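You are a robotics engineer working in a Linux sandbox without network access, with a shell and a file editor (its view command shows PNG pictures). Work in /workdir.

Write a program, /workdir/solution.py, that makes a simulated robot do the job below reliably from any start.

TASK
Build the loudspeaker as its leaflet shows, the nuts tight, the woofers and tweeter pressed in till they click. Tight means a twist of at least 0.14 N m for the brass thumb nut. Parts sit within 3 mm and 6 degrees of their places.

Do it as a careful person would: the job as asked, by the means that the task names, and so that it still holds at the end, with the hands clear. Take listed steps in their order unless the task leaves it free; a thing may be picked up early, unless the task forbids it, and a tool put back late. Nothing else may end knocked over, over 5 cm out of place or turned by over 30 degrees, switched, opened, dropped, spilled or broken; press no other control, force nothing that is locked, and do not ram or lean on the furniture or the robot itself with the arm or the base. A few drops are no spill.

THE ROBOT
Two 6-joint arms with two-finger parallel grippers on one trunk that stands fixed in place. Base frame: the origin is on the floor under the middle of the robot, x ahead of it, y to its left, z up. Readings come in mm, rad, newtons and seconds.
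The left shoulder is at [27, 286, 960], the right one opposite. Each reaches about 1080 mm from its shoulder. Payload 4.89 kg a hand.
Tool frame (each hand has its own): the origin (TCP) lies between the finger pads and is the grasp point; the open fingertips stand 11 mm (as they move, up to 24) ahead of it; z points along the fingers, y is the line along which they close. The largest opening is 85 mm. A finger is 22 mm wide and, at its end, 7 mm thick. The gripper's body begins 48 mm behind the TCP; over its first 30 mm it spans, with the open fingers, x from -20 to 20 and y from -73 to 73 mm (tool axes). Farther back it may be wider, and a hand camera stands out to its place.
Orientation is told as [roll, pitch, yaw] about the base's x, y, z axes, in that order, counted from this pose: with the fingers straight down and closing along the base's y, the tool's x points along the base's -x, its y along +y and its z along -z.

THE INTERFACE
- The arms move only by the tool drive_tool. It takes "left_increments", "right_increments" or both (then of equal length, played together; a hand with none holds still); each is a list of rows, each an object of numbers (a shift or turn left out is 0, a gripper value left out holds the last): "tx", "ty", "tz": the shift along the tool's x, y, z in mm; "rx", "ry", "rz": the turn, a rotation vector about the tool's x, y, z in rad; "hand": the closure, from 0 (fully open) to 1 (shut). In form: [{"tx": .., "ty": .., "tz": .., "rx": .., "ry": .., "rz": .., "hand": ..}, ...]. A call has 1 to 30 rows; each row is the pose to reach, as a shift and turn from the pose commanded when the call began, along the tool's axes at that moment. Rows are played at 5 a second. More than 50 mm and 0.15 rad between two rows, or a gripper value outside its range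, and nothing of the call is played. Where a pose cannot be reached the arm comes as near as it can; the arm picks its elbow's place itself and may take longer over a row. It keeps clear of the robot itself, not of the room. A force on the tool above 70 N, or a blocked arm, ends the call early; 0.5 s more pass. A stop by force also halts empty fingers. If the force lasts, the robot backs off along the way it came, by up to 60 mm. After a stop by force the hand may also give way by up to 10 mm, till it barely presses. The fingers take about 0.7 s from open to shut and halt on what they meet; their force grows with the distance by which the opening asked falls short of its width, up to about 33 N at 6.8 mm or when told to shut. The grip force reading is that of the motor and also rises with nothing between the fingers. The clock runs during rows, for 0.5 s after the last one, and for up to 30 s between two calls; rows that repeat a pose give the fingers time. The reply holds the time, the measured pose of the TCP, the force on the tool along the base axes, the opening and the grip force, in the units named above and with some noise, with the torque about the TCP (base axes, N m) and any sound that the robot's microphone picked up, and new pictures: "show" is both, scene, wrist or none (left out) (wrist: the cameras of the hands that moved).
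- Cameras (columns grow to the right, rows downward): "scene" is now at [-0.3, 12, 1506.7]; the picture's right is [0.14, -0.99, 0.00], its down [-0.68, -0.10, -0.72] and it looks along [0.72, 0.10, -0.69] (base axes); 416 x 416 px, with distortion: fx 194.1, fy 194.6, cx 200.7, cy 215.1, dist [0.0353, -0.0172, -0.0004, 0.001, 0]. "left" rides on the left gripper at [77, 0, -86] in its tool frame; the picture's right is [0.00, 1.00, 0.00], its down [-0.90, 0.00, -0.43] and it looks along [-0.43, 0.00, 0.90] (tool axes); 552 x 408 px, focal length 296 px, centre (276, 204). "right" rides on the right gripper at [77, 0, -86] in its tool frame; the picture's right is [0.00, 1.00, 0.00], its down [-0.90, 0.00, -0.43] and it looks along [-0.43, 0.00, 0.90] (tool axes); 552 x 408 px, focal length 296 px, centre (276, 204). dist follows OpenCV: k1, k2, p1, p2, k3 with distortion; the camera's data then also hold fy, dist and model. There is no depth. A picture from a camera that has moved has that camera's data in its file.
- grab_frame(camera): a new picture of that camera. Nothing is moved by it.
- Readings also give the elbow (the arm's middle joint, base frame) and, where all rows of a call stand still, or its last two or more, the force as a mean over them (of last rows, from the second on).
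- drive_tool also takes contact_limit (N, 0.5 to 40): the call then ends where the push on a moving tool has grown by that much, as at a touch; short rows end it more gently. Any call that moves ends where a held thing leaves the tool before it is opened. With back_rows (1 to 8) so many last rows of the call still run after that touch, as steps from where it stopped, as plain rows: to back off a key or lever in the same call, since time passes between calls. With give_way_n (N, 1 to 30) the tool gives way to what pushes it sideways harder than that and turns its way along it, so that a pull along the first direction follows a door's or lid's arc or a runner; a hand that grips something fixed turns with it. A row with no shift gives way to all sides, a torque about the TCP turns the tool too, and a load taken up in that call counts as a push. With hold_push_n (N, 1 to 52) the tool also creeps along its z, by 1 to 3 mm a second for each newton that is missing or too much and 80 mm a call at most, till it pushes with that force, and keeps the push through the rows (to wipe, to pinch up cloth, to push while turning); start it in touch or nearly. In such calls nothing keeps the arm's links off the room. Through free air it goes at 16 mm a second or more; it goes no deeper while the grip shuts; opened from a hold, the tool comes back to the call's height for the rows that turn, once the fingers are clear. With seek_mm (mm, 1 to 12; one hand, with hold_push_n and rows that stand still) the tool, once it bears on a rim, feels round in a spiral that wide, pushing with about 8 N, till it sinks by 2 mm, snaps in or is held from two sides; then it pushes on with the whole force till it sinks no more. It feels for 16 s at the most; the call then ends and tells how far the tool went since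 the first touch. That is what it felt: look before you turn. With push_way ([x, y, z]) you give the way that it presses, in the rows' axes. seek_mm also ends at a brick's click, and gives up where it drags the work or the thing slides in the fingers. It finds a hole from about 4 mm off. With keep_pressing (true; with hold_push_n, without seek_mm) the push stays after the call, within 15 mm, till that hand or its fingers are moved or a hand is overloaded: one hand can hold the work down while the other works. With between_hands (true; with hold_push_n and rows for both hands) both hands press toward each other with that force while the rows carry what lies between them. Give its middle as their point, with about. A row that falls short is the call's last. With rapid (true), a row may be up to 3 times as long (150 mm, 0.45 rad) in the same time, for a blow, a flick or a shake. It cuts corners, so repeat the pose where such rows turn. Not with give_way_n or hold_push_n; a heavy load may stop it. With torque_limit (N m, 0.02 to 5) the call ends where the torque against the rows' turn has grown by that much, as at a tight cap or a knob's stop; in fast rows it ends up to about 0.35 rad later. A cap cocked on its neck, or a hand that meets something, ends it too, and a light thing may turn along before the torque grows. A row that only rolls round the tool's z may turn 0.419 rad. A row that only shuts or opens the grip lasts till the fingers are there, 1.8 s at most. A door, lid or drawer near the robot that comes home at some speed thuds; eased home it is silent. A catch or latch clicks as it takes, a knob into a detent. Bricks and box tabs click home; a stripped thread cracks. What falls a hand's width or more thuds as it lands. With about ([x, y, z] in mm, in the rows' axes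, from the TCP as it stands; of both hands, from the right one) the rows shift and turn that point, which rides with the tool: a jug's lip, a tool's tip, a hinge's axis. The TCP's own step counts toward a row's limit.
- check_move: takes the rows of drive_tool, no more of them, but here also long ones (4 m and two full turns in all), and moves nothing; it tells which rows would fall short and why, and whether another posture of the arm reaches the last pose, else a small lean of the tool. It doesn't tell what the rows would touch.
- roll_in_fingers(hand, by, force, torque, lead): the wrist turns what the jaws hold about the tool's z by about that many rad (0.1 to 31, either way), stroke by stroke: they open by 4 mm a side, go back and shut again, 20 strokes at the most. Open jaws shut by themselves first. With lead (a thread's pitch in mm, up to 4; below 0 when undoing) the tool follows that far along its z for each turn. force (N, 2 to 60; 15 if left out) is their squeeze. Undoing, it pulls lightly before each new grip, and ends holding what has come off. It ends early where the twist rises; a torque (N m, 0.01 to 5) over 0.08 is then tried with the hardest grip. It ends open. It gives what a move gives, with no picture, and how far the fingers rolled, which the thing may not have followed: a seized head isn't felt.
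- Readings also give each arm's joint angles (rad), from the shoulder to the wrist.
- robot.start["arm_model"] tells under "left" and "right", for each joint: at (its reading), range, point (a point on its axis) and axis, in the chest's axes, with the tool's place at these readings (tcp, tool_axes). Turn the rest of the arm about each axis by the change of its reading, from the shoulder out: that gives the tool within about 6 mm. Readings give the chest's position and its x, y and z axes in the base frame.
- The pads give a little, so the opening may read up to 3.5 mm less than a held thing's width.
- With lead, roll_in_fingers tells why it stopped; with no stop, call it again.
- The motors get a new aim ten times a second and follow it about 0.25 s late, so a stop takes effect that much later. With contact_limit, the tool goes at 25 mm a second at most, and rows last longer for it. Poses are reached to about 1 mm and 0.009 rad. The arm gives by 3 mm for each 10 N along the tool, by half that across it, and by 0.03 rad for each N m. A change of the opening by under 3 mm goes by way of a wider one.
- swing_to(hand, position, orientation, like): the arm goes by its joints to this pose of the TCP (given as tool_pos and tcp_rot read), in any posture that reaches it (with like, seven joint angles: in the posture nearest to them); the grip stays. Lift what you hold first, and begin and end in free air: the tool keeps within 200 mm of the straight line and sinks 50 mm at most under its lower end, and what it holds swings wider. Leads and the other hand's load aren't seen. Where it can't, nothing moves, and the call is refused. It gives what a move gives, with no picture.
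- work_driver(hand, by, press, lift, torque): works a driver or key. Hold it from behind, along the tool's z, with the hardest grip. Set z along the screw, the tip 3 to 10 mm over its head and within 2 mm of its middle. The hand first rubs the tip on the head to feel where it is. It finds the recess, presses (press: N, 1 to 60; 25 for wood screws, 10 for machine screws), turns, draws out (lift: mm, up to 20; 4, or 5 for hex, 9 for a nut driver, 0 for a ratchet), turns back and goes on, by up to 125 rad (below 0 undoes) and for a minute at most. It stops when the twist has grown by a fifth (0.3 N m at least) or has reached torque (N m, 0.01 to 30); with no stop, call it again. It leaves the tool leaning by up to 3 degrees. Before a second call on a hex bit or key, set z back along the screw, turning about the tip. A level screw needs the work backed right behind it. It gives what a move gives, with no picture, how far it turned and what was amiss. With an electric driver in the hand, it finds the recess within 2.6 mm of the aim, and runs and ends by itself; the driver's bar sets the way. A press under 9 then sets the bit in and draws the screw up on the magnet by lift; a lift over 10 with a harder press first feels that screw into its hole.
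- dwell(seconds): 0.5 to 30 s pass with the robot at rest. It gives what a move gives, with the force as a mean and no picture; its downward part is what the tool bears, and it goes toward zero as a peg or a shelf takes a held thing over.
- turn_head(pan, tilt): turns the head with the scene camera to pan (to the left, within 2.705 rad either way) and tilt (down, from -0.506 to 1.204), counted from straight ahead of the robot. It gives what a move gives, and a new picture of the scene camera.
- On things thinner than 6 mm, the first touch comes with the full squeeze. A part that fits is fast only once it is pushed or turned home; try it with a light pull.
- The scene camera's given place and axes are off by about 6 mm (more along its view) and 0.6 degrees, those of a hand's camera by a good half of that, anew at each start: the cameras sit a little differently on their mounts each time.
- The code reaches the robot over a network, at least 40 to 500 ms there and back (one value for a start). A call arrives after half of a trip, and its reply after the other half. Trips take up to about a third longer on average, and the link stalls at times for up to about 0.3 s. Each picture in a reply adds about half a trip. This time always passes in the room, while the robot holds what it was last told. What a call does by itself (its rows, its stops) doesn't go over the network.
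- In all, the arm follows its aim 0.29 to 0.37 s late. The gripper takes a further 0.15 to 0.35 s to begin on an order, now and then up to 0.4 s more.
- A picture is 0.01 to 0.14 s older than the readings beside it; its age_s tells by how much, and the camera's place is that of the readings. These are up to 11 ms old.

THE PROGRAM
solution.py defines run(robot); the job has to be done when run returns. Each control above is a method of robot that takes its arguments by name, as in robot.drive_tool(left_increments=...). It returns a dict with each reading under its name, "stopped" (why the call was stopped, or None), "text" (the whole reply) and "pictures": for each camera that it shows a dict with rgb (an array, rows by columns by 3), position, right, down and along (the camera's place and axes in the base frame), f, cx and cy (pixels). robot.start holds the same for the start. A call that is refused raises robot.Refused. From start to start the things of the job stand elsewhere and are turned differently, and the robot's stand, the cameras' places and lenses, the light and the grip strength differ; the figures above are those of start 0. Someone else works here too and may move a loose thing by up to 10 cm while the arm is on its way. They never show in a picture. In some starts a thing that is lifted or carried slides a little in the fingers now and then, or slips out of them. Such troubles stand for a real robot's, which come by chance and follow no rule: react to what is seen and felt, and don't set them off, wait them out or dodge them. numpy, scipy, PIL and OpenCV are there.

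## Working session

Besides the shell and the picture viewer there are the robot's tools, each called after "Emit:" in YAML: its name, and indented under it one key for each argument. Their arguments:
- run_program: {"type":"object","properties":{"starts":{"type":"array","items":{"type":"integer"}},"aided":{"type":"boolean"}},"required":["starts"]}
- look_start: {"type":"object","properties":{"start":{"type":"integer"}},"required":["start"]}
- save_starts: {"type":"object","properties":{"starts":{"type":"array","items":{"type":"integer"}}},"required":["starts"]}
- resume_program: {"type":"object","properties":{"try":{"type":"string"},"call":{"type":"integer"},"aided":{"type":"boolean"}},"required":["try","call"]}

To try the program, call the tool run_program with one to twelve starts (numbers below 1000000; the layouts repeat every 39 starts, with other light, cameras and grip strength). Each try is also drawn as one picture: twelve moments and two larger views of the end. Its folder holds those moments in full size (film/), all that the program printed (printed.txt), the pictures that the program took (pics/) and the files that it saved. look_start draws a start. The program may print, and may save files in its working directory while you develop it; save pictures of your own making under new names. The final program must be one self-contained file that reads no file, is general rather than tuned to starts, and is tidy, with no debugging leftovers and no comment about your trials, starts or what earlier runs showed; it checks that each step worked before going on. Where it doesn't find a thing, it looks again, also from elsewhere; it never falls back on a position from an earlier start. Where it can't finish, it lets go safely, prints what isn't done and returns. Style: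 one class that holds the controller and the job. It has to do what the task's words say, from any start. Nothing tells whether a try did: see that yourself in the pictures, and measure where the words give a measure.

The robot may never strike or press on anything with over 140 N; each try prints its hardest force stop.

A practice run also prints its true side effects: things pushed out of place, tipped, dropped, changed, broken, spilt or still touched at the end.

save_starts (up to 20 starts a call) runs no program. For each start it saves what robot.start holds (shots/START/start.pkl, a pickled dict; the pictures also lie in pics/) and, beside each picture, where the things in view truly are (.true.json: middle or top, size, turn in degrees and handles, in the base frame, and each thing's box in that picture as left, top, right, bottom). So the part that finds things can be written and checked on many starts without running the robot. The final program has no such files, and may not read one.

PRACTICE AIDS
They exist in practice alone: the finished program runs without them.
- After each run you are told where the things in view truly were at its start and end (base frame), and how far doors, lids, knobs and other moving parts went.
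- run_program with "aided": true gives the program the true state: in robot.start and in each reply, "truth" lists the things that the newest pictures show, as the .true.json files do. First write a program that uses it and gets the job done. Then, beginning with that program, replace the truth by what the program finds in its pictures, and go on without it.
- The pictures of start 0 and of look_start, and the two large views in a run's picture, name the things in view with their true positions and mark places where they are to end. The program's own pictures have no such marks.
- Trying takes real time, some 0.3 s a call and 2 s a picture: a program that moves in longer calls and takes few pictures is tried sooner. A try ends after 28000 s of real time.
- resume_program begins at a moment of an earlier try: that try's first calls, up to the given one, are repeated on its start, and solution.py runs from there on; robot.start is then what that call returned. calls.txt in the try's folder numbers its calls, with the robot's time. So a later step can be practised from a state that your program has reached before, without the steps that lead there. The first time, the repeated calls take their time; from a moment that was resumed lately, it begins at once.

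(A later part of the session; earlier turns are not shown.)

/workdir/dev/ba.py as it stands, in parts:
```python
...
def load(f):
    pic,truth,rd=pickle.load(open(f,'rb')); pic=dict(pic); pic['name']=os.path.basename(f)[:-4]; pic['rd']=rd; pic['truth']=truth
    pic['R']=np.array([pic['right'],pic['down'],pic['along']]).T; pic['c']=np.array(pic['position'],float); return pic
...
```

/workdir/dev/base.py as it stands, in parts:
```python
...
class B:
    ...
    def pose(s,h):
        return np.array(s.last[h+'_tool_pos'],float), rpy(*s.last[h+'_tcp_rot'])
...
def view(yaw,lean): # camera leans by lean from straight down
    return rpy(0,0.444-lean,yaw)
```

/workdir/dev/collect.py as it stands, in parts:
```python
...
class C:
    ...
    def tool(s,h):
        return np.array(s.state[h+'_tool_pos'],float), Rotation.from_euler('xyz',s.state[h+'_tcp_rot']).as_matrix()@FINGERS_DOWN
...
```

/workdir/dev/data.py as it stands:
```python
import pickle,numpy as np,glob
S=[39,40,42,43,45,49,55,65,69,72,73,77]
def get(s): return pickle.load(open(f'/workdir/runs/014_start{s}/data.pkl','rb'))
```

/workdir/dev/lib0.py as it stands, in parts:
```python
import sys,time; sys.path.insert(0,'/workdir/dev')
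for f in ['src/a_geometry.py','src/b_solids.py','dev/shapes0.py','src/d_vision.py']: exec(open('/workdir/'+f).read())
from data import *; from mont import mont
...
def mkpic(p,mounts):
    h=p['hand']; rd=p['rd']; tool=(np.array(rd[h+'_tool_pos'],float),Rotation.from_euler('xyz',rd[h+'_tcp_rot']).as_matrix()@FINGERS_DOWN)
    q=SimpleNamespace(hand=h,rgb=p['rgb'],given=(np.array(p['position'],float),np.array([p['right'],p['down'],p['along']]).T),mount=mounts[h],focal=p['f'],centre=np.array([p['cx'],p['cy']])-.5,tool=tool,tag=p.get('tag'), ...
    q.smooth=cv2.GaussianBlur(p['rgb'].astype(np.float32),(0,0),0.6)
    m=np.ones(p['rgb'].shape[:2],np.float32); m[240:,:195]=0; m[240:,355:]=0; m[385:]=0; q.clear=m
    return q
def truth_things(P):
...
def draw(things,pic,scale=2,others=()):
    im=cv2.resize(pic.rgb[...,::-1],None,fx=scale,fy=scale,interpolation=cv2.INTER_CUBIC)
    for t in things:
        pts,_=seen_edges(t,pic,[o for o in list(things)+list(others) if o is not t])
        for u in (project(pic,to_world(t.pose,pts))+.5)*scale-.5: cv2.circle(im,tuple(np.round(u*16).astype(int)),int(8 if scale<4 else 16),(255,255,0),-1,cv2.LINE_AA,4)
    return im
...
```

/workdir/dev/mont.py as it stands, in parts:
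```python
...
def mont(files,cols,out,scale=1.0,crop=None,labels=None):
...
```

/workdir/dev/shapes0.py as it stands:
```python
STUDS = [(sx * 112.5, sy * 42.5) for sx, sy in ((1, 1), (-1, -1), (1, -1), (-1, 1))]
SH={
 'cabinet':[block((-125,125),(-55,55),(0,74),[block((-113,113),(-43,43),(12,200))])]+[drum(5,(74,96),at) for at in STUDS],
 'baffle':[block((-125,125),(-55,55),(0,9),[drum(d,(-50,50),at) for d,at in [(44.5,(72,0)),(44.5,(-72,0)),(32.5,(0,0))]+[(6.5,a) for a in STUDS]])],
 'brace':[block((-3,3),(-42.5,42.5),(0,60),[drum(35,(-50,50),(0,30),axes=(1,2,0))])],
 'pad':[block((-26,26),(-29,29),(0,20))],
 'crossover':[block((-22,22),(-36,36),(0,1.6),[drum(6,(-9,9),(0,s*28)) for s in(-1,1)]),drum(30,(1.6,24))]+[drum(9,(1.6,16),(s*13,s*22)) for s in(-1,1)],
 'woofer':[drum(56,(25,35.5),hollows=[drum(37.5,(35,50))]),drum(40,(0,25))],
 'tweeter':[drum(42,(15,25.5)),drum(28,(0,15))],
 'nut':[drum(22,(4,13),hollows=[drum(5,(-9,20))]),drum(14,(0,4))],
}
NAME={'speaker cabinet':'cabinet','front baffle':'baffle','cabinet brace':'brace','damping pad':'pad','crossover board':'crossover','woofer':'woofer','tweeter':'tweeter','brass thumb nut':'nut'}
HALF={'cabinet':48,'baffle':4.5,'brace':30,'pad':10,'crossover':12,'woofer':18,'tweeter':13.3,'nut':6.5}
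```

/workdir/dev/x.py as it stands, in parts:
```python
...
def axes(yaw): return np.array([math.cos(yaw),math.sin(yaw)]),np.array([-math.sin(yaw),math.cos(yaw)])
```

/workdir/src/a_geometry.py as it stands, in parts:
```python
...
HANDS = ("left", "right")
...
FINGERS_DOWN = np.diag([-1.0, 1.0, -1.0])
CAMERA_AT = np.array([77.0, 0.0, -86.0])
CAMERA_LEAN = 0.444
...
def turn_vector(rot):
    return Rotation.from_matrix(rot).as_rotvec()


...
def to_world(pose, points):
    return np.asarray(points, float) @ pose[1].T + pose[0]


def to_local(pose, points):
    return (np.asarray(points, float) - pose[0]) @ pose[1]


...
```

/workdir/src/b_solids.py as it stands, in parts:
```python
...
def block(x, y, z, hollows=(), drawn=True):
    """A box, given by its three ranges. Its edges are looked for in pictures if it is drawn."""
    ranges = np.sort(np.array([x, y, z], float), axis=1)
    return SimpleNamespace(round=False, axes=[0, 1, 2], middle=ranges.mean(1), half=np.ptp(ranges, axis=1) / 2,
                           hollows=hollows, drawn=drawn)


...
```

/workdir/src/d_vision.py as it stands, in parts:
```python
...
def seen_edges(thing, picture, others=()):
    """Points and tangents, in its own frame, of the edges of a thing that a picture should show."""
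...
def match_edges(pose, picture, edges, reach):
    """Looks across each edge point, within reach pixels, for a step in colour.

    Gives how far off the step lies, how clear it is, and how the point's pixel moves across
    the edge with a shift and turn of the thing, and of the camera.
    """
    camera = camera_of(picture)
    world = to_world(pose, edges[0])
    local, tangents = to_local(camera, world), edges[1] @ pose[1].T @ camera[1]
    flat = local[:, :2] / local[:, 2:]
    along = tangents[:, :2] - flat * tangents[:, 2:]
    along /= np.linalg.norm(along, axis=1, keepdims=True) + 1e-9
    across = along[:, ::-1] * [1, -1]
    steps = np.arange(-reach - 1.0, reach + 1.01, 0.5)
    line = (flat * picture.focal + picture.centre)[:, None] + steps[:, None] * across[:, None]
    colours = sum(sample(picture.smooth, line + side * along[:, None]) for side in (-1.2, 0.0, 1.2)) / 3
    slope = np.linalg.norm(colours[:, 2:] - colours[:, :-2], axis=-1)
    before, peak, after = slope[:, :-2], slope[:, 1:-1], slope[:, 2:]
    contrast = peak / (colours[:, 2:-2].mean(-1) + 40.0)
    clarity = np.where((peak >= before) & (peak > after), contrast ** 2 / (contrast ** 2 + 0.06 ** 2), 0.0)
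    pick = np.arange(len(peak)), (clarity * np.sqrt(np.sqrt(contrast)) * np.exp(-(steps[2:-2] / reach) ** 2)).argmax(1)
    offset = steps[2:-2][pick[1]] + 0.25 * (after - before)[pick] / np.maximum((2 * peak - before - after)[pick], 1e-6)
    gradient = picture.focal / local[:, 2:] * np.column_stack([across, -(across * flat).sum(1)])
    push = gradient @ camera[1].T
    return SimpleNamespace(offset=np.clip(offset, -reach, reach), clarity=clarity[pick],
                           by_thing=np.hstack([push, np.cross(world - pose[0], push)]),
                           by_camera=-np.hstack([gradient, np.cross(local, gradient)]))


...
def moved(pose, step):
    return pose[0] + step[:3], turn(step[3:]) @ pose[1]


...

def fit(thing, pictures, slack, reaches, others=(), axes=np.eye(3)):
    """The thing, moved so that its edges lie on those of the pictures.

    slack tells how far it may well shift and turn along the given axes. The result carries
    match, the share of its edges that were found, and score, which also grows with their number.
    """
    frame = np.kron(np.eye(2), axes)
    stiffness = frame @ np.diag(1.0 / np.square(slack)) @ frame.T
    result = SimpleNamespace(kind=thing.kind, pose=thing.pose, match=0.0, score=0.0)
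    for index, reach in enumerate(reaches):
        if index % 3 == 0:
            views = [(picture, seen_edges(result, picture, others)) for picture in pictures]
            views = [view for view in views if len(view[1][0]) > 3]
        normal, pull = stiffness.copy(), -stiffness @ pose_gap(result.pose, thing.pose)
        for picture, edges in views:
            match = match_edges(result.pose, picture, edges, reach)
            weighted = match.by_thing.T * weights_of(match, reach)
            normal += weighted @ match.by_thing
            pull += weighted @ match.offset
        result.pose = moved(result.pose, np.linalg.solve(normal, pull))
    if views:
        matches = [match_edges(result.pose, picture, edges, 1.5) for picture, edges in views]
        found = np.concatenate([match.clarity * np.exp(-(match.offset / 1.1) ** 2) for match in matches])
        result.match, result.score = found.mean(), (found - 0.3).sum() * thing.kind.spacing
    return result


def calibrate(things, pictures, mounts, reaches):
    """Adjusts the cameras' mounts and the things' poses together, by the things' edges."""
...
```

View /workdir/v/a.png

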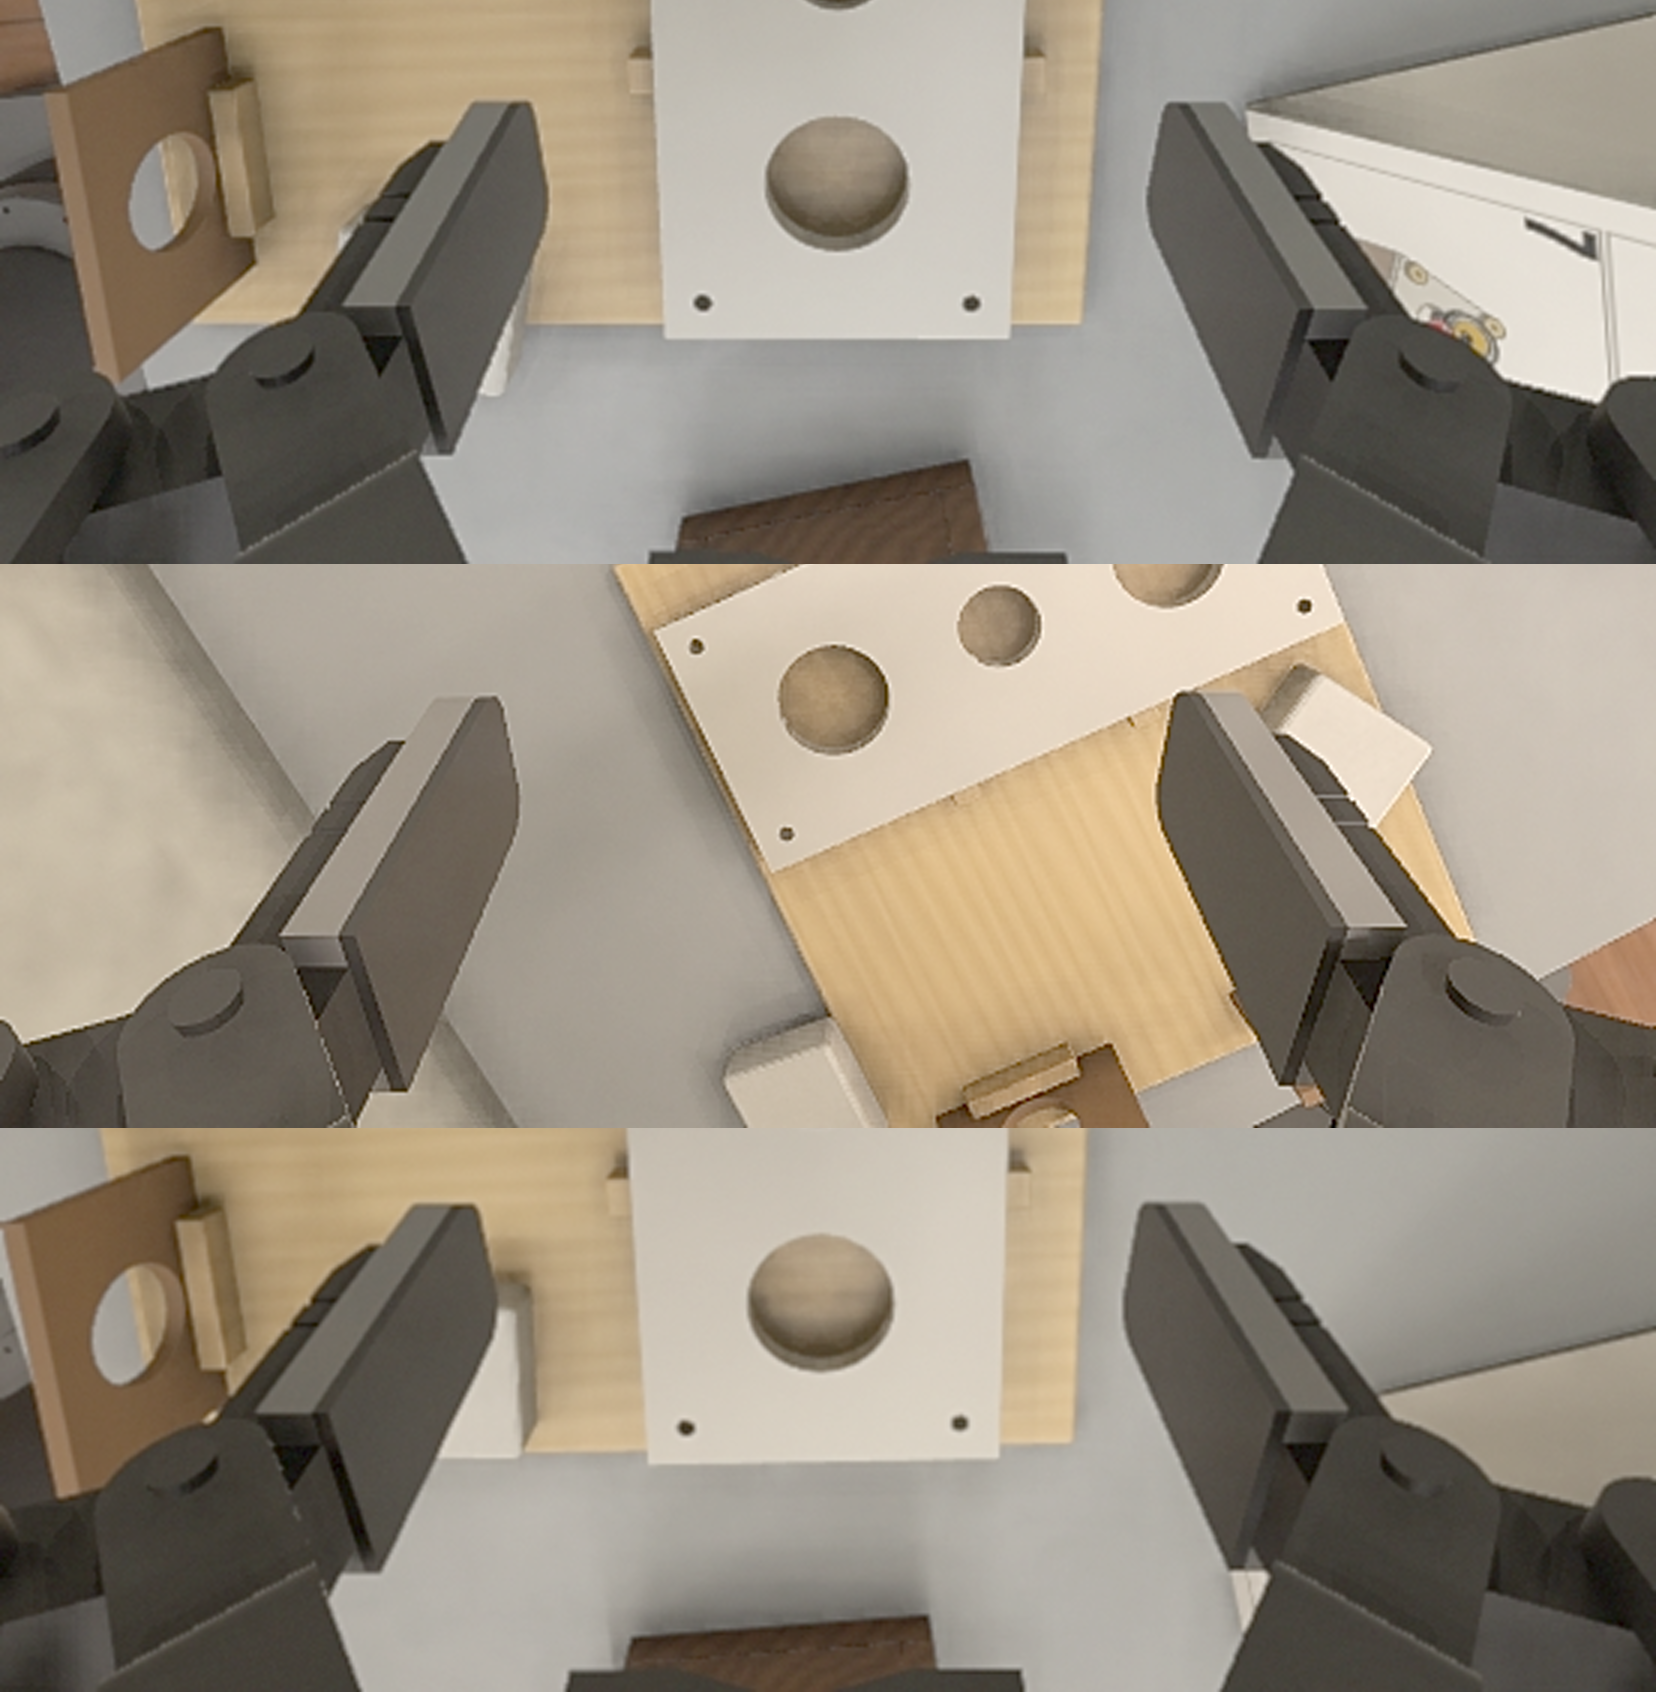

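```bash
cd /workdir/dev; cat > t4.py <<'E'
from lib0 import *
import pickle,copy
np.set_printoptions(precision=2,suppress=True,linewidth=200)
FING=SimpleNamespace(name='f',spacing=1.5,solids=[block((-11,11),(s*42.5,s*49.5),(10.7-37.5,10.7)) for s in(-1,1)])
CAMROT=np.array([[0,1,0],[-math.cos(CAMERA_LEAN),0,-math.sin(CAMERA_LEAN)],[-math.sin(CAMERA_LEAN),0,math.cos(CAMERA_LEAN)]]).T
def seed(pics):
    p=copy.copy(pics[0]); p.smooth=np.mean([q.smooth for q in pics],0); p.clear=np.ones_like(p.clear); p.given=(CAMERA_AT,CAMROT); p.mount=np.zeros(6)
    R=[fit(SimpleNamespace(kind=FING,pose=(CAMROT@d,np.eye(3))),[p],[9,9,9,1e-4,1e-4,1e-4],[8,8,5,3,2,2]) for d in itertools.product((-5,0,5.),repeat=3)]
    b=max(R,key=lambda r:r.score); return -CAMROT.T@b.pose[0],b,p
if __name__=='__main__':
  out={}; ims=[]
  for s in S:
    P=get(s)
    for sub in ('all','survey','close'):
        mounts={h:np.zeros(6) for h in HANDS}
        pics=[mkpic(p,mounts) for p in P]
        sd={}
        for h in HANDS: sd[h],b,p=seed([q for q in pics if q.hand==h][:4]); mounts[h][:3]=sd[h]
        if sub=='all' and len(ims)<3: p.rgb=(255*(p.smooth/255.)**.55).astype(np.uint8); ims.append(draw([b],p,3)[240*3:])
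        pics=[p for p in pics if sub=='all' or (p.tag=='survey')==(sub=='survey')]
        T=[t for t in truth_things(P) if t.tilt==0]
        for t in T:
            if t.kind.name in('cabinet','baffle'): t.pose[0][2]=740 if t.kind.name=='cabinet' else 760; t.slack=np.array([9,9,.01,1e-4,1e-4,.1])
            else: t.pose[0][2]=740 if t.pose[0][2]<744 else 748; t.slack=np.array([9,9,2,1e-4,1e-4,.1])
        t0=time.time(); calibrate(T,pics,mounts,[8,8,6,6,4,4]); calibrate(T,pics,mounts,[3,3,2,2,2,2])
        if sub=='all':
            out[s]=(mounts,[(t.kind.name,t.pose) for t in T]); ref=mounts
            print(s,sub.ljust(7),*[mounts[h]*[1,1,1,1e3,1e3,1e3] for h in HANDS],'seed',*[sd[h]-mounts[h][:3] for h in HANDS])
            d=np.array([(t.pose[0]-t.c)[:2] for t in T]); print('    xy err mean',d.mean(0),'sd',d.std(0),' z:',' '.join(f"{t.kind.name[:3]}{t.pose[0][2]%8-4:+.1f}" for t in T))
        else: print('  ',sub.ljust(7),*[(mounts[h]-ref[h])*[1,1,1,1e3,1e3,1e3] for h in HANDS])
  pickle.dump(out,open('/workdir/dev/cal.pk','wb')); mont(ims,1,'../v/a.png')
E
python t4.py
```

```text
39 all     [ 0.41  2.73 -0.17  0.84 -8.44  3.78] [ 2.71 -1.84  0.06 -3.33  3.21  7.44] seed [-0.39  1.96  0.94] [ 2.49 -1.85 -5.41]
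    xy err mean [-0.09  0.3 ] sd [0.55 0.73]  z: cab-0.0 bra+1.9 bra-0.2 cro-0.6 pad-1.5 pad-0.0 baf-4.0 woo-1.7 twe-0.4 nut+0.0 nut-0.6 nut-0.3 nut-0.5
   survey  [-0.55 -1.55 -2.94 -0.26 -3.41 -5.37] [ 0.38 -0.22  0.32 -0.33 -0.76  0.73]
   close   [-1.27 -1.35  0.18 -4.89  5.73 -2.94] [-0.31  0.17 -0.24  0.81  1.02  0.66]
40 all     [ 2.02 -1.35  1.02 -3.18  2.59 -3.56] [-0.68 -0.87  5.69 -1.03 -1.47 -2.9 ] seed [ 3.16 -1.66 -5.36] [ 0.29  0.8  -1.14]
    xy err mean [ 0.62 -0.45] sd [0.74 0.28]  z: cab+0.0 bra-0.6 bra-4.0 cro-0.9 pad-2.2 pad-2.2 baf+4.0 woo-1.5 woo-1.3 twe-1.2 nut-0.1 nut-1.5 nut-0.3
   survey  [ 0.05 -0.7  -0.18 -1.65 -1.02 -1.26] [-0.7   1.11  0.66  3.4   1.86  0.73]
   close   [-0.56  0.12 -0.49  1.04  2.43  0.93] [ 0.17 -0.34 -0.04 -1.12 -0.52  0.85]
42 all     [-0.86 -2.04  4.12  4.56  0.01  6.7 ] [ 3.71  6.28  7.19 11.25  1.98  1.9 ] seed [ 0.37 -2.28  0.27] [ 1.47 -1.14 -1.58]
    xy err mean [-0.34 -0.34] sd [0.31 0.38]  z: cab+0.0 bra-0.1 cro-0.3 baf+4.0 woo-1.0 woo+1.8 twe+2.9 nut+0.2 nut-0.2 nut+0.4 nut-0.2 pad-2.1 bra+0.1
   survey  [ 0.15 -0.4   0.12 -1.03 -0.35  0.23] [ -3.71  -6.28  -7.19 -11.25  -1.98  -1.9 ]
   close   [-0.03 -0.12 -0.02 -0.38  0.19  0.03] [ 0.13  0.01 -0.06  0.09 -0.53  0.12]
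43 all     [-1.31  3.32  2.79  2.17  0.02 -2.36] [ 2.07  0.71 -0.23  0.65  0.67 -0.6 ] seed [1.06 0.83 2.05] [-2.44 -1.06 -5.28]
    xy err mean [ 0.  -0.2] sd [0.64 0.48]  z: cab+0.0 bra-0.6 bra-2.3 cro-0.8 pad-0.7 baf+4.0 woo-1.0 woo-0.6 twe-3.3 nut-0.8 nut-1.4 nut-2.5
   survey  [-4.96 -2.32 -1.9  -3.9   6.06  4.43] [-2.42 -1.06 -0.72 -1.8   5.86 -0.16]
   close   [-0.92  0.03 -0.1   0.27  3.95 -0.  ] [ 1.52 -0.54 -0.31 -1.61 -6.54  1.03]
45 all     [ 3.88  5.31 -2.81  5.53 -3.55 -0.91] [ 4.65 -2.58  3.86 -4.77  4.36 -1.74] seed [ 0.29 -0.12  2.41] [0.47 2.81 1.28]
    xy err mean [-0.26  0.97] sd [0.45 0.5 ]  z: cab+0.0 bra-0.4 bra-1.3 cro-0.4 pad-3.4 baf+4.0 woo-2.0 woo-0.9 twe-1.5 nut+0.3 nut-0.1 nut-1.1 nut-1.1
   survey  [-0.98 -3.11 -8.37 -9.7  -2.6  -4.57] [ 1.45  1.03 -0.18  3.19 -2.94  1.03]
   close   [-1.34 -0.69  0.05 -3.32  5.46  0.48] [-0.08  0.2   0.04  1.28 -0.06  1.65]
49 all     [-5.14  2.57  0.08 -2.84  5.24 -3.19] [-2.7   1.53 -5.3  -7.5   6.64  1.28] seed [-0.23 -1.3  -3.24] [3.13 3.42 4.48]
    xy err mean [0.12 0.04] sd [0.62 0.52]  z: cab-0.0 bra-0.8 bra-0.8 cro-0.8 pad-2.2 baf-4.0 woo-0.0 woo+1.7 twe+0.8 nut+0.4 nut+0.0 nut-0.7 nut-0.4
   survey  [ 1.84 -0.16  2.65 -3.69 -1.3   2.22] [ 0.2  -1.47 -3.77 -1.08 -0.74 -0.64]
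   close   [ 1.21  0.95 -1.59  4.85 -5.31 -0.32] [ 1.1  -1.52  2.94 -8.23 -3.31  0.92]
55 all     [-1.07 -0.48  0.36  2.42  6.29  0.43] [-0.95 -4.04 -3.12 -9.45 -0.03  1.5 ] seed [0.74 0.41 0.24] [ 1.3  -0.53 -1.08]
    xy err mean [-0.31 -0.03] sd [0.56 0.64]  z: cab+0.0 bra-0.4 bra-0.8 cro-0.8 pad-2.9 pad-1.9 baf+4.0 woo+2.4 woo+1.7 nut-0.9 nut-0.9 nut-0.9 nut+0.6
   survey  [ 0.19 -0.7  -0.23 -1.36 -0.78 -0.03] [-1.96  3.38  0.7   9.08  4.8   0.23]
   close   [-0.39  0.34 -0.01  1.14  1.45  0.85] [ 0.79 -1.24 -0.1  -0.73 -0.93  2.84]
65 all     [ 3.6   1.45 -1.57  0.46 -6.11 -9.05] [ 1.05  3.26  5.21 -6.15  2.43  1.82] seed [ 1.51 -0.84 -3.1 ] [-0.84  1.82 -0.33]
    xy err mean [ 0.07 -1.34] sd [0.28 0.16]  z: cab+0.0 bra-0.2 bra-0.5 pad-2.9 baf+4.0 woo-1.4 woo-1.6 twe+0.9 nut-0.3 nut-0.8 nut+0.4 nut-0.1
   survey  [ 0.17 -0.36 -0.21 -0.74 -0.58 -0.38] [ 0.49 -0.29 -0.29 -0.42 -0.36 -0.27]
   close   [-0.47 -0.02  0.01 -0.17  1.79  0.6 ] [ 0.66  0.13 -0.12  0.32 -2.72 -0.77]
69 all     [-5.46  2.53  1.25 -2.53  1.75  6.55] [-1.05  0.1   1.01 -0.66 -6.    5.1 ] seed [0.5  2.14 0.16] [ 1.11 -0.99 -6.01]
    xy err mean [-0.37 -0.19] sd [0.35 0.43]  z: cab+0.0 bra-0.5 bra-0.2 pad-2.5 pad-1.7 baf+4.0 woo-1.4 woo-0.6 twe+0.6 nut+0.4 nut-0.5 nut-0.8
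   survey  [-0.75 -0.47 -0.12 -1.03  1.46 -0.44] [ 0.1   0.4   0.41  1.42 -0.29  1.03]
   close   [ 0.06 -0.02  0.07 -0.09 -0.1   0.21] [-1.05 -1.09 -2.33 -2.3   6.69 -3.85]
72 all     [-6.07  4.42 -3.82 -1.7   1.38  2.18] [-3.08 -2.05 -3.06  3.98 -2.71  1.83] seed [ 0.3   0.47 -0.14] [-1.18  1.79 -1.96]
    xy err mean [0.67 0.88] sd [0.3  0.19]  z: cab+0.0 bra-0.7 bra-0.2 cro-0.6 pad-2.8 baf+4.0 woo-0.4 twe-0.5 nut-0.3 nut+3.8 nut-0.5 nut-0.5
   survey  [-0.23 -0.63  0.01 -1.59  0.5   0.38] [ 1.07 -0.05  0.04 -0.42 -2.31  0.37]
   close   [-0.04 -0.11  0.04 -0.41  0.14 -0.18] [-0.18  0.08 -0.    0.22  0.42 -0.7 ]
73 all     [ 0.94  0.05 -0.3   0.74  3.21  1.24] [ 5.05 -0.14  0.97 -4.98 -8.07  2.84] seed [-0.11  0.36  0.03] [ 0.4   0.12 -4.5 ]
    xy err mean [ 0.4  -0.79] sd [0.48 0.32]  z: cab+0.0 bra-0.3 bra-0.3 cro-0.6 pad-2.4 pad-2.5 baf+4.0 woo-1.8 twe-1.4 nut+0.0 nut+0.3 nut+0.4 nut-0.8
   survey  [-0.41 -0.8   0.   -1.93  0.98  0.15] [-1.72  0.18  0.08  0.51  3.28 -0.12]
   close   [-0.24  0.25  0.02  0.75  0.93  0.63] [ 0.05  0.18 -0.06  0.68 -0.17 -0.6 ]
77 all     [ 2.14  3.88  1.83 -1.72  2.68  1.19] [ 0.01 -0.78  2.81  5.43  3.51 -1.26] seed [-2.36 -0.39 -6.75] [ 0.38  0.56 -1.79]
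    xy err mean [ 1.17 -0.1 ] sd [0.25 0.31]  z: cab+0.0 bra-0.5 bra-0.3 cro-1.1 pad-2.5 pad-2.7 baf+4.0 woo-1.9 woo-1.9 twe-1.5 nut-1.2 nut-1.5
   survey  [ 1.    0.06 -0.32  0.3  -3.03 -0.42] [ 0.43  0.97  0.28  2.38 -0.87  0.14]
   close   [ 1.89  1.55 -1.82  6.62 -9.32 -1.32] [-0.    0.31 -0.02  1.42  0.06  0.32]
```

```bash
cd /workdir; python - <<'E'
s=open('src/d_vision.py').read()
s=s.replace('''    return SimpleNamespace(offset=np.clip(offset, -reach, reach), clarity=clarity[pick],
''','''    return SimpleNamespace(offset=np.clip(offset, -reach, reach), clarity=clarity[pick], profile=clarity,
''')
s=s.replace('''def fit(thing, pictures, slack, reaches, others=(), axes=np.eye(3)):
    """The thing, moved so that its edges lie on those of the pictures.

    slack tells how far it may well shift and turn along the given axes. The result carries
    match, the share of its edges that were found, and score, which also grows with their number.
    """
    frame = np.kron(np.eye(2), axes)
    stiffness = frame @ np.diag(1.0 / np.square(slack)) @ frame.T
    result = SimpleNamespace(kind=thing.kind, pose=thing.pose, match=0.0, score=0.0)
    for index, reach in enumerate(reaches):
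        if index % 3 == 0:
            views = [(picture, seen_edges(result, picture, others)) for picture in pictures]
            views = [view for view in views if len(view[1][0]) > 3]
        normal''','''def views_of(thing, pictures, others):
    views = [(picture, seen_edges(thing, picture, others)) for picture in pictures]
    return [(picture, edges) for picture, edges in views if len(edges[0]) > 3]


def sweep(pose, views, spread, reach=30):
    """Tries many poses around one, and gives that whose edges meet most steps in colour."""
    matches = [match_edges(pose, picture, edges, reach) for picture, edges in views]
    profile = np.vstack([match.profile for match in matches]).astype(np.float32)
    rates = np.vstack([match.by_thing for match in matches])
    some = slice(None, None, 1 + len(rates) // 500)
    profile, rates = profile[some], rates[some]
    trials = np.random.default_rng(0).standard_normal((2000, 6)) @ spread.T
    best = np.zeros((1, 6))
    for scale, blur in ((1.0, 5.0), (0.35, 3.0), (0.12, 2.0)):
        soft = np.minimum(cv2.GaussianBlur(profile, (31, 1), blur) * blur * 2.5, 1.0)
        steps = np.resize(best, trials.shape) + scale * trials
        places = np.clip(2 * (steps @ rates.T + reach) + 0.5, 0, soft.shape[1] - 1).astype(int)
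        best = steps[np.argsort(-soft[np.arange(len(soft)), places].sum(1))[:20]]
    return moved(pose, best[0])


def fit(thing, pictures, slack, others=(), axes=np.eye(3), reaches=(3, 3, 2, 2), wide=True):
    """The thing, moved so that its edges lie on those of the pictures.

    slack tells how far it may well shift and turn along the given axes. The result carries
    match, the share of its edges that were found, and score, which also grows with their number.
    """
    spread = np.kron(np.eye(2), axes) * slack
    stiffness = np.linalg.inv(spread @ spread.T)
    result = SimpleNamespace(kind=thing.kind, pose=thing.pose, match=0.0, score=0.0)
    views = views_of(result, pictures, others)
    if views and wide:
        result.pose = sweep(result.pose, views, spread)
        views = views_of(result, pictures, others)
    for reach in reaches:
        normal''')
open('src/d_vision.py','w').write(s)
E
cd dev; cat > t5.py <<'E'
from lib0 import *
import pickle,copy
np.set_printoptions(precision=2,suppress=True,linewidth=200)
def fing(tip=10.7,base=-26.8,i=42.5,m=44,o=49.5,xp=11,xm=-11):
  return SimpleNamespace(name='f',spacing=1.5,solids=[block((xm,xp),(s*a,s*b),(base,tip)) for s in(-1,1) for a,b in((i,m),(m,o))])
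CAMROT=np.array([[0,1,0],[-math.cos(CAMERA_LEAN),0,-math.sin(CAMERA_LEAN)],[-math.sin(CAMERA_LEAN),0,math.cos(CAMERA_LEAN)]]).T
def meanpic(pics):
    p=copy.copy(pics[0]); p.smooth=np.mean([q.smooth for q in pics],0); p.clear=np.ones_like(p.clear); p.given=(CAMERA_AT,CAMROT); return p
if __name__=='__main__':
  cal=pickle.load(open('cal.pk','rb')); ims=[]
  for s,h in((42,'left'),(73,'left'),(55,'left')):
    P=get(s); mounts=cal[s][0]; pics=[mkpic(p,mounts) for p in P if p['hand']==h]
    print(np.mean([to_local(p.tool,p.given[0]) for p in pics],0), np.mean([turn_vector(CAMROT.T@p.tool[1].T@p.given[1]) for p in pics],0)*1000)
    p=meanpic(pics); p.rgb=(255*(p.smooth/255.)**.55).astype(np.uint8)
    im=draw([SimpleNamespace(kind=fing(),pose=(np.zeros(3),np.eye(3)))],p,5)[235*5:395*5]; ims.append(np.hstack([im[:,60*5:215*5],im[:,355*5:510*5]]))
  mont(ims[:2],1,'../v/a.png')
E
python t5.py
```

```text
[ 77.    -0.1  -85.52] [-1.24 -0.03  1.27]
[ 76.69  -0.37 -85.38] [-0.81  0.05  0.26]
[ 76.94   0.07 -85.6 ] [-0.74 -0.13  0.16]
```

View /workdir/v/a.png

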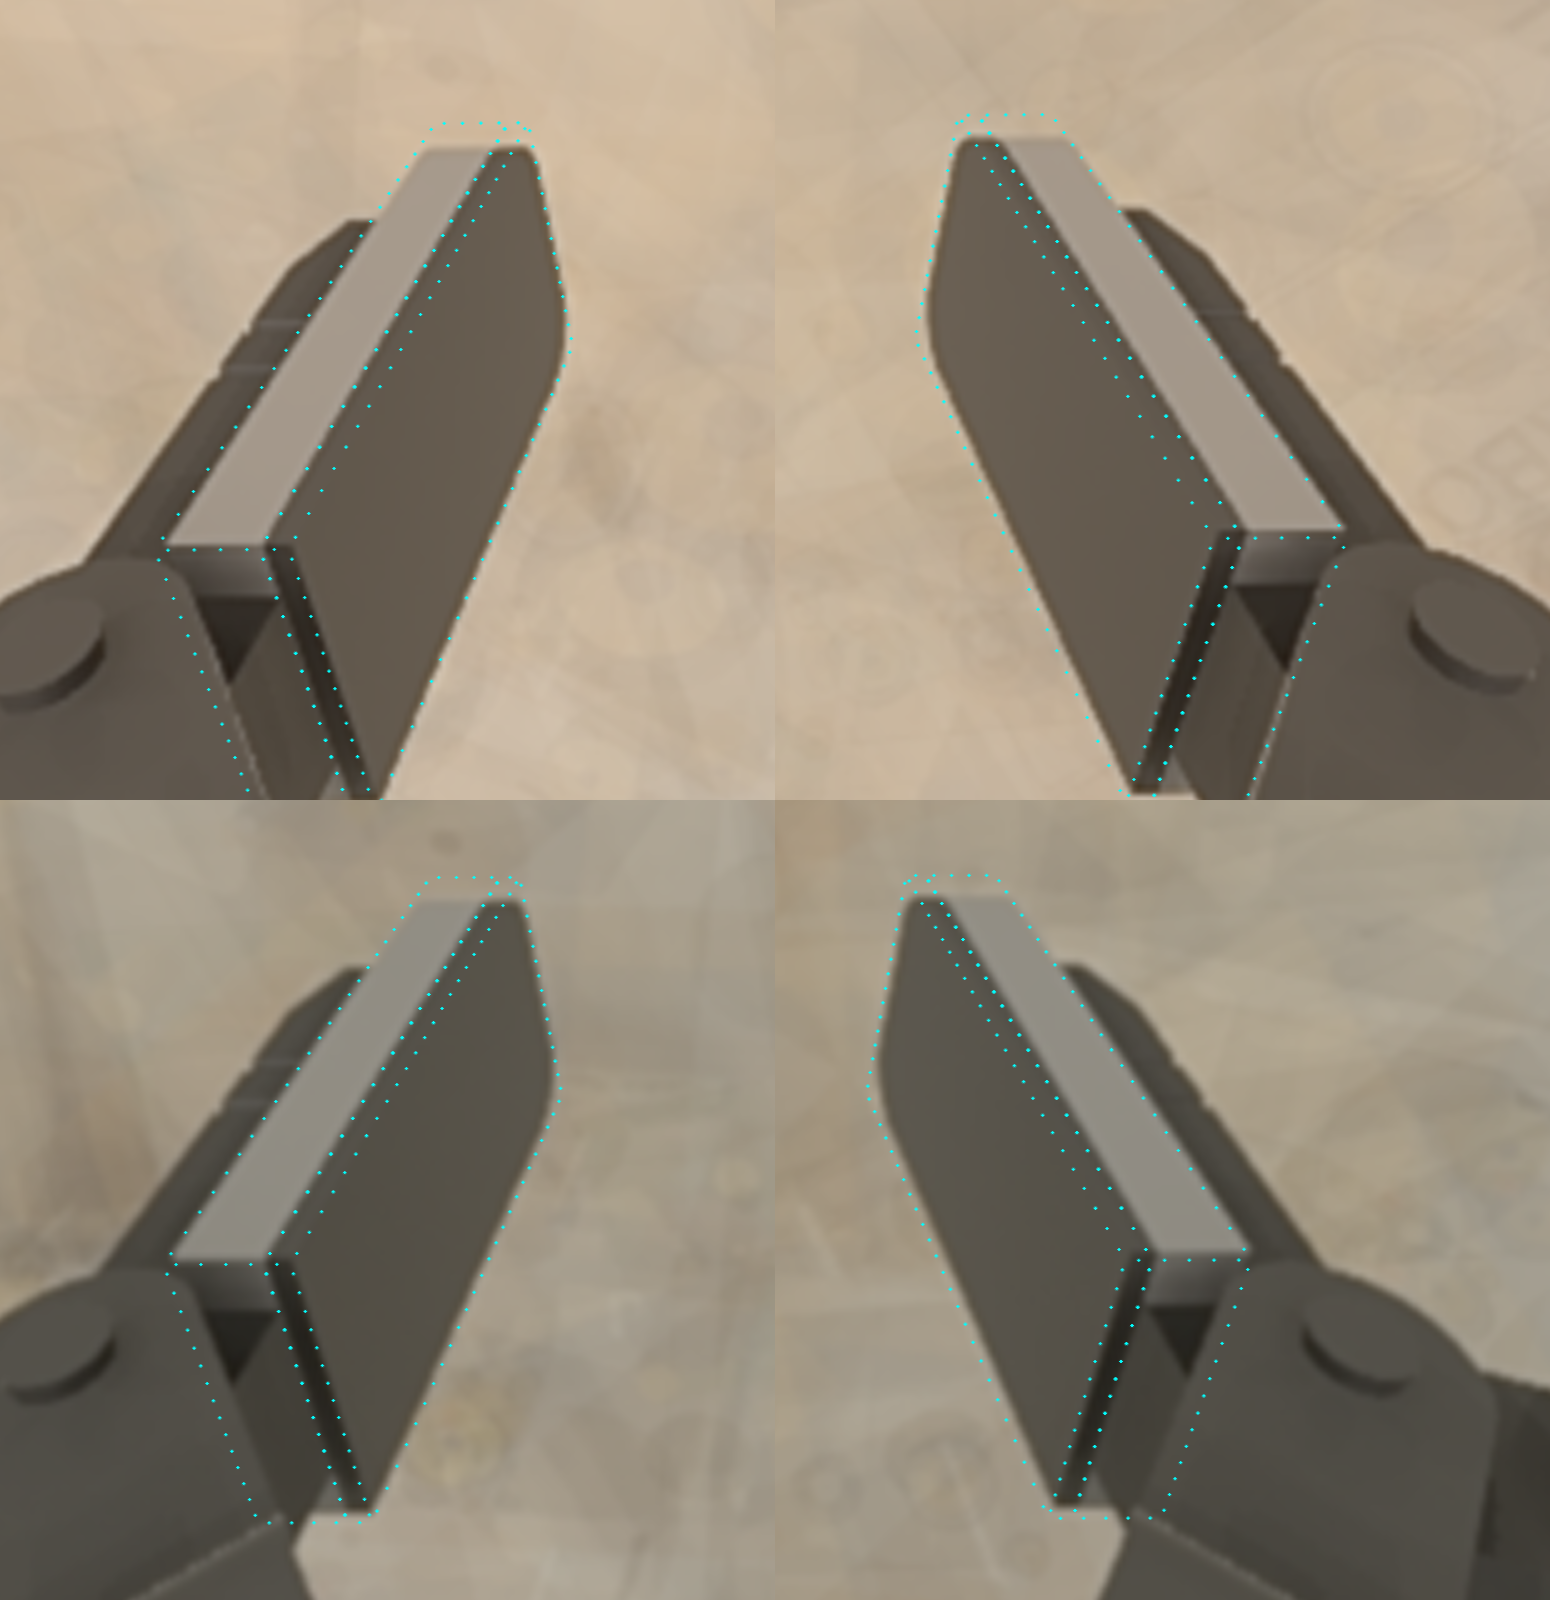

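```bash
cd /workdir/dev; cat > t6.py <<'E'
from lib0 import *
import pickle,copy
np.set_printoptions(precision=2,suppress=True,linewidth=200)
A=[];B=[]
for s in range(39):
    d=pickle.load(open(f'../shots/{s}/start.pkl','rb'))
    for h in HANDS:
        p=d['pictures'][h]; tool=(np.array(d[h+'_tool_pos']),Rotation.from_euler('xyz',d[h+'_tcp_rot']).as_matrix()@FINGERS_DOWN)
        A.append(to_local(tool,p['position'])); R=tool[1].T@np.array([p['right'],p['down'],p['along']]).T; B.append(math.atan2(-R[0,2],R[2,2]))
print(np.mean(A,0),np.std(A,0),np.mean(B),np.std(B))
from t5 import meanpic,CAMROT
import t5
t5.CAMERA_AT=np.mean(A,0); L=np.mean(B); t5.CAMROT=np.array([[0,1,0],[-math.cos(L),0,-math.sin(L)],[-math.sin(L),0,math.cos(L)]]).T
def fing(tip=10.6,t2=7.7,base=-26.3,i=42.5,m=44.2,o=49.3,xp=11,xm=-11):
  return SimpleNamespace(name='f',spacing=1.,solids=[b for s in(-1,1) for b in(block((xp,xp),(s*m,s*o),(base,t2)),block((xm,xp),(s*i,s*i),(base,tip)))])
cal=pickle.load(open('cal.pk','rb'))
good=[(40,'left'),(40,'right'),(42,'left'),(55,'left'),(65,'left'),(65,'right'),(69,'left'),(72,'left'),(72,'right'),(73,'left'),(73,'right'),(77,'right'),(39,'right')]
MP=[t5.meanpic([mkpic(p,cal[s][0]) for p in get(s) if p['hand']==h]) for s,h in good]
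I=(np.zeros(3),np.eye(3))
def sc(par):
    t=SimpleNamespace(kind=fing(**par),pose=I); tot=[]
    for p in MP:
        m=match_edges(I,p,seen_edges(t,p),3); tot.append(np.mean(m.clarity*np.exp(-(m.offset/1.2)**2)))
    return np.mean(tot)
par=dict(tip=10.6,t2=7.7,base=-26.3,i=42.5,m=44.2,o=49.3,xp=11,xm=-11); best=sc(par); print(best)
for st in(.4,.2,.2,.1,.1):
  for k in par:
    for d in(st,-st):
        q=dict(par); q[k]=round(q[k]+d,2); v=sc(q)
        if v>best: best,par=v,q; break
print(best,par)
for p in MP:
    r=fit(SimpleNamespace(kind=fing(**par),pose=I),[p],[5,5,5,1e-4,1e-4,1e-4]); r2=fit(SimpleNamespace(kind=fing(**par),pose=(np.array([6,-6,7.]),np.eye(3))),[p],[5,5,5,.005,.005,.005]); print(r.pose[0],round(r.match,2),r2.pose[0],turn_vector(r2.pose[1])*1e3)
E
python t6.py
```

```text
[ 76.69   0.03 -85.81] [0.65 0.55 0.56] 0.44498462747159634 0.0010808873059462883
0.5978540561744838
0.647655194121503 {'tip': 10.7, 't2': 7.9, 'base': -26.7, 'i': 42.5, 'm': 44.1, 'o': 49.2, 'xp': 11, 'xm': -10.6}
[ 0.07 -0.03 -0.  ] 0.74 [ 0.03 -0.01 -0.01] [-0.5  -3.24  0.96]
[-0.14 -0.04  0.96] 0.73 [-0.17 -0.06 -0.76] [-0.   -2.07 -0.77]
[-0.09  0.27  0.1 ] 0.77 [-0.11  0.25  0.1 ] [ 0.84 -1.57 -1.04]
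[0.27 0.08 0.08] 0.76 [0.21 0.07 0.06] [ 0.08 -4.04 -0.32]
[-0.03 -0.02 -0.2 ] 0.8 [-0.05 -0.01 -0.2 ] [-0.13 -1.01  0.91]
[-0.18  0.05  1.33] 0.8 [-0.21  0.06  1.33] [ 0.39 -2.89  1.1 ]
[ 0.13 -0.16  0.12] 0.74 [ 0.09 -0.16  0.12] [-0.24 -2.6  -0.05]
[-0.08 -0.05 -0.03] 0.77 [-0.11 -0.05 -0.04] [-0.25 -2.39  0.25]
[-0.31 -0.15  1.36] 0.82 [-0.32 -0.1   0.95] [-1.05 -0.78  1.48]
[ 0.09  0.23 -0.05] 0.73 [ 0.08  0.24 -2.  ] [ 0.66 -1.57  0.25]
[-0.02  0.15  1.19] 0.76 [-0.04  0.25 -0.72] [-1.09 -1.4   2.99]
[-0.07  0.05  1.21] 0.76 [-0.09  0.04 -0.64] [ 0.46 -1.66 -0.09]
[ 0.13 -0.05  0.9 ] 0.8 [ 0.11 -0.04  0.24] [-0.95 -1.49 -0.16]
```

```bash
cd /workdir/dev; cat > t7.py <<'E'
from lib0 import *
import pickle,copy,glob
np.set_printoptions(precision=2,suppress=True,linewidth=200)
C=np.array([76.8,0,-85.7])
for s in S[:8]:
  P=get(s)
  for h in HANDS:
    pics=[mkpic(p,{h:0}) for p in P if p['hand']==h]
    d=np.array([p.given[0]-to_world(p.tool,C) for p in pics]); l=np.array([to_local(p.tool,p.given[0]) for p in pics])
    print(s,h,'base',d.mean(0),d.std(0),'tool',l.mean(0),l.std(0))
print(open(glob.glob('../shots/0/pics/000_left.json')[0]).read())
E
python t7.py; cat base.py | head -70
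```

```text
39 left base [ 0.71 -0.09 -0.14] [0.15 0.2  0.2 ] tool [ 76.56  -0.22 -85.55] [0.48 0.49 0.22]
39 right base [0.8  0.17 0.48] [0.24 0.24 0.23] tool [ 76.51   0.01 -86.11] [0.69 0.5  0.27]
40 left base [-0.34 -0.61 -0.13] [0.23 0.2  0.16] tool [ 76.88  -0.13 -85.57] [0.48 0.57 0.16]
40 right base [ 0.08 -0.77  0.48] [0.23 0.18 0.2 ] tool [ 77.02  -0.18 -86.21] [0.43 0.62 0.19]
42 left base [-0.28 -0.71 -0.19] [0.19 0.22 0.13] tool [ 77.    -0.1  -85.52] [0.51 0.59 0.15]
42 right base [ 0.1  -1.    0.28] [0.19 0.11 0.1 ] tool [ 77.33  -0.58 -86.36] [0.1  0.26 0.11]
43 left base [ 0.74 -0.33 -0.08] [0.2  0.17 0.14] tool [ 76.53  -0.27 -85.62] [0.57 0.51 0.16]
43 right base [ 0.78 -0.    0.35] [0.24 0.15 0.14] tool [ 76.63  -0.23 -86.01] [0.61 0.48 0.2 ]
45 left base [ 0.43  0.83 -2.28] [0.54 0.44 0.18] tool [ 75.6    0.13 -83.59] [0.59 0.55 0.23]
45 right base [-0.19  0.71  0.45] [0.14 0.18 0.18] tool [ 76.7    0.3  -86.13] [0.46 0.54 0.2 ]
49 left base [-0.26  0.89 -0.31] [0.12 0.16 0.18] tool [ 76.63   0.29 -85.46] [0.64 0.63 0.26]
49 right base [-0.3   0.86 -0.65] [0.44 0.35 0.2 ] tool [ 76.11   0.36 -85.12] [0.53 0.6  0.18]
55 left base [-0.77 -0.06 -0.13] [0.16 0.19 0.17] tool [ 76.94   0.07 -85.6 ] [0.58 0.54 0.21]
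55 right base [-0.64 -0.32  0.45] [0.14 0.16 0.16] tool [ 77.09   0.13 -86.16] [0.48 0.45 0.19]
65 left base [-0.21 -1.   -0.38] [0.11 0.11 0.25] tool [ 76.91  -0.27 -85.31] [0.66 0.72 0.26]
65 right base [ 0.21 -1.02  0.49] [0.16 0.14 0.16] tool [ 77.03  -0.31 -86.22] [0.56 0.79 0.18]
{"position": [458.5, 163.7, 1187.6], "right": [-0.0004, 1.0, -0.0006], "down": [0.9026, 0.0006, 0.4306], "along": [0.4306, -0.0003, -0.9026], "f": 296.4, "cx": 276.0, "cy": 204.0, "age_s": 0.017}
import math, pickle, time
import numpy as np, cv2
from scipy.spatial.transform import Rotation as Rot
R0=np.diag([-1.,1.,-1.])
UP=np.array([0,0,1.])
def rpy(r=0,p=0,y=0): return Rot.from_euler('xyz',[r,p,y]).as_matrix()@R0
def rotv(v): return Rot.from_rotvec(v).as_matrix()
def unit(v): v=np.asarray(v,float); return v/np.linalg.norm(v)
def wrap(a,per=2*math.pi): return (a+per/2)%per-per/2
def orient(yaw,tilt=(0,0,0)): return rotv(tilt)@rpy(0,0,yaw)
def split(R):
    a=-R[:,2]; c=np.cross(UP,a); n=np.linalg.norm(c)
    tilt=c/n*math.atan2(n,a[2]) if n>1e-9 else np.zeros(3)
    Y=rotv(-tilt)@R@R0
    return math.atan2(Y[1,0],Y[0,0]),tilt
CAM=np.array([77,0,-86.]); ALONG=unit([-.43,0,.903])
class B:
    def __init__(s,robot):
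        s.robot=robot; s.last=robot.start; s.n=0
    def pose(s,h):
        return np.array(s.last[h+'_tool_pos'],float), rpy(*s.last[h+'_tcp_rot'])
    def take(s,r):
        s.last={**s.last,**r}; return r
    def arm(s,h,p,R):
        sg=1 if h=='left' else -1
        w=p-242*R[:,2]-np.array([60,420*sg,960.]); r=math.hypot(w[0],w[1])
        az=math.atan2(w[1],w[0])+sg*math.asin(min(1,134/r))
        n=np.array([-math.sin(az),math.cos(az),0]); u=unit(np.cross(R[:,2],n))
        w4=w-100*u+sg*134*n
        roll=math.atan2(-R[:,0]@np.cross(u,R[:,2]),-R[:,0]@u)
        return 817-np.linalg.norm(w4),roll,az
    def go(s,h,p=None,R=None,hand=None,step=45,ang=0.14,hold=0,fix=True,**kw):
        p0,Ra=s.pose(h)
        p=p0 if p is None else np.array(p,float); R=Ra if R is None else R
        y0,t0=split(Ra); y1,t1=split(R)
        _,r0,a0=s.arm(h,p0,Ra); m,r1,a1=s.arm(h,p,R)
        if m<2 or abs(r1)>3.0: print('UNREACH',m,r1)
        want=(r1-r0)+(a1-a0); y1=y0+want+wrap(y1-y0-want)
        n=max(1,int(math.ceil(max(np.linalg.norm(p-p0)/step,math.hypot(y1-y0,np.linalg.norm(t1-t0))*1.05/ang))))
        poses=[(p0+(p-p0)*k/n,orient(y0+(y1-y0)*k/n,t0+(t1-t0)*k/n)) for k in range(1,n+1)]
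        poses+= [poses[-1]]*hold
        while poses:
            ch,poses=poses[:20],poses[20:]
            pc,Rc=s.pose(h); rows=[]
            for q,Q in ch:
                t=Rc.T@(q-pc); w=Rot.from_matrix(Rc.T@Q).as_rotvec()
                row=dict(zip(('tx','ty','tz','rx','ry','rz'),map(float,[*t,*w])))
                if hand is not None: row['hand']=float(hand)
                rows.append(row)
            r=s.take(s.robot.drive_tool(**{h+'_increments':rows},**kw))
            if r['stopped']:
                print('STOP',r['stopped']); return r
        if fix and np.linalg.norm(s.pose(h)[0]-p)>0.5: return s.go(h,p,R,hold=1,fix=False)
        return r
    def snap(s,h,name):
        r=s.robot.grab_frame(camera=h); pic=r['pictures'][h]
        pickle.dump((pic,r.get('truth'),{k:v for k,v in s.last.items() if k not in('pictures','truth')}),open(name+'.pkl','wb'))
        cv2.imwrite(name+'.png',pic['rgb'][...,::-1]); return pic
    def look(s,h,target,dist,R,name):
        c=np.array(target,float)-R@ALONG*dist; p=c-R@CAM
        m,r,_=s.arm(h,p,R)
        if m<3 or abs(r)>3.0 or p[2]<770: print(name,'skip',m,r,p); return
        s.go(h,p,R)
        print(name,p.round(1),(s.pose(h)[0]-p).round(1),round(m),round(r,2),s.last[h+'_joint angles'],s.last['t'])
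        return s.snap(h,name)
def view(yaw,lean): # camera leans by lean from straight down
    return rpy(0,0.444-lean,yaw)
```

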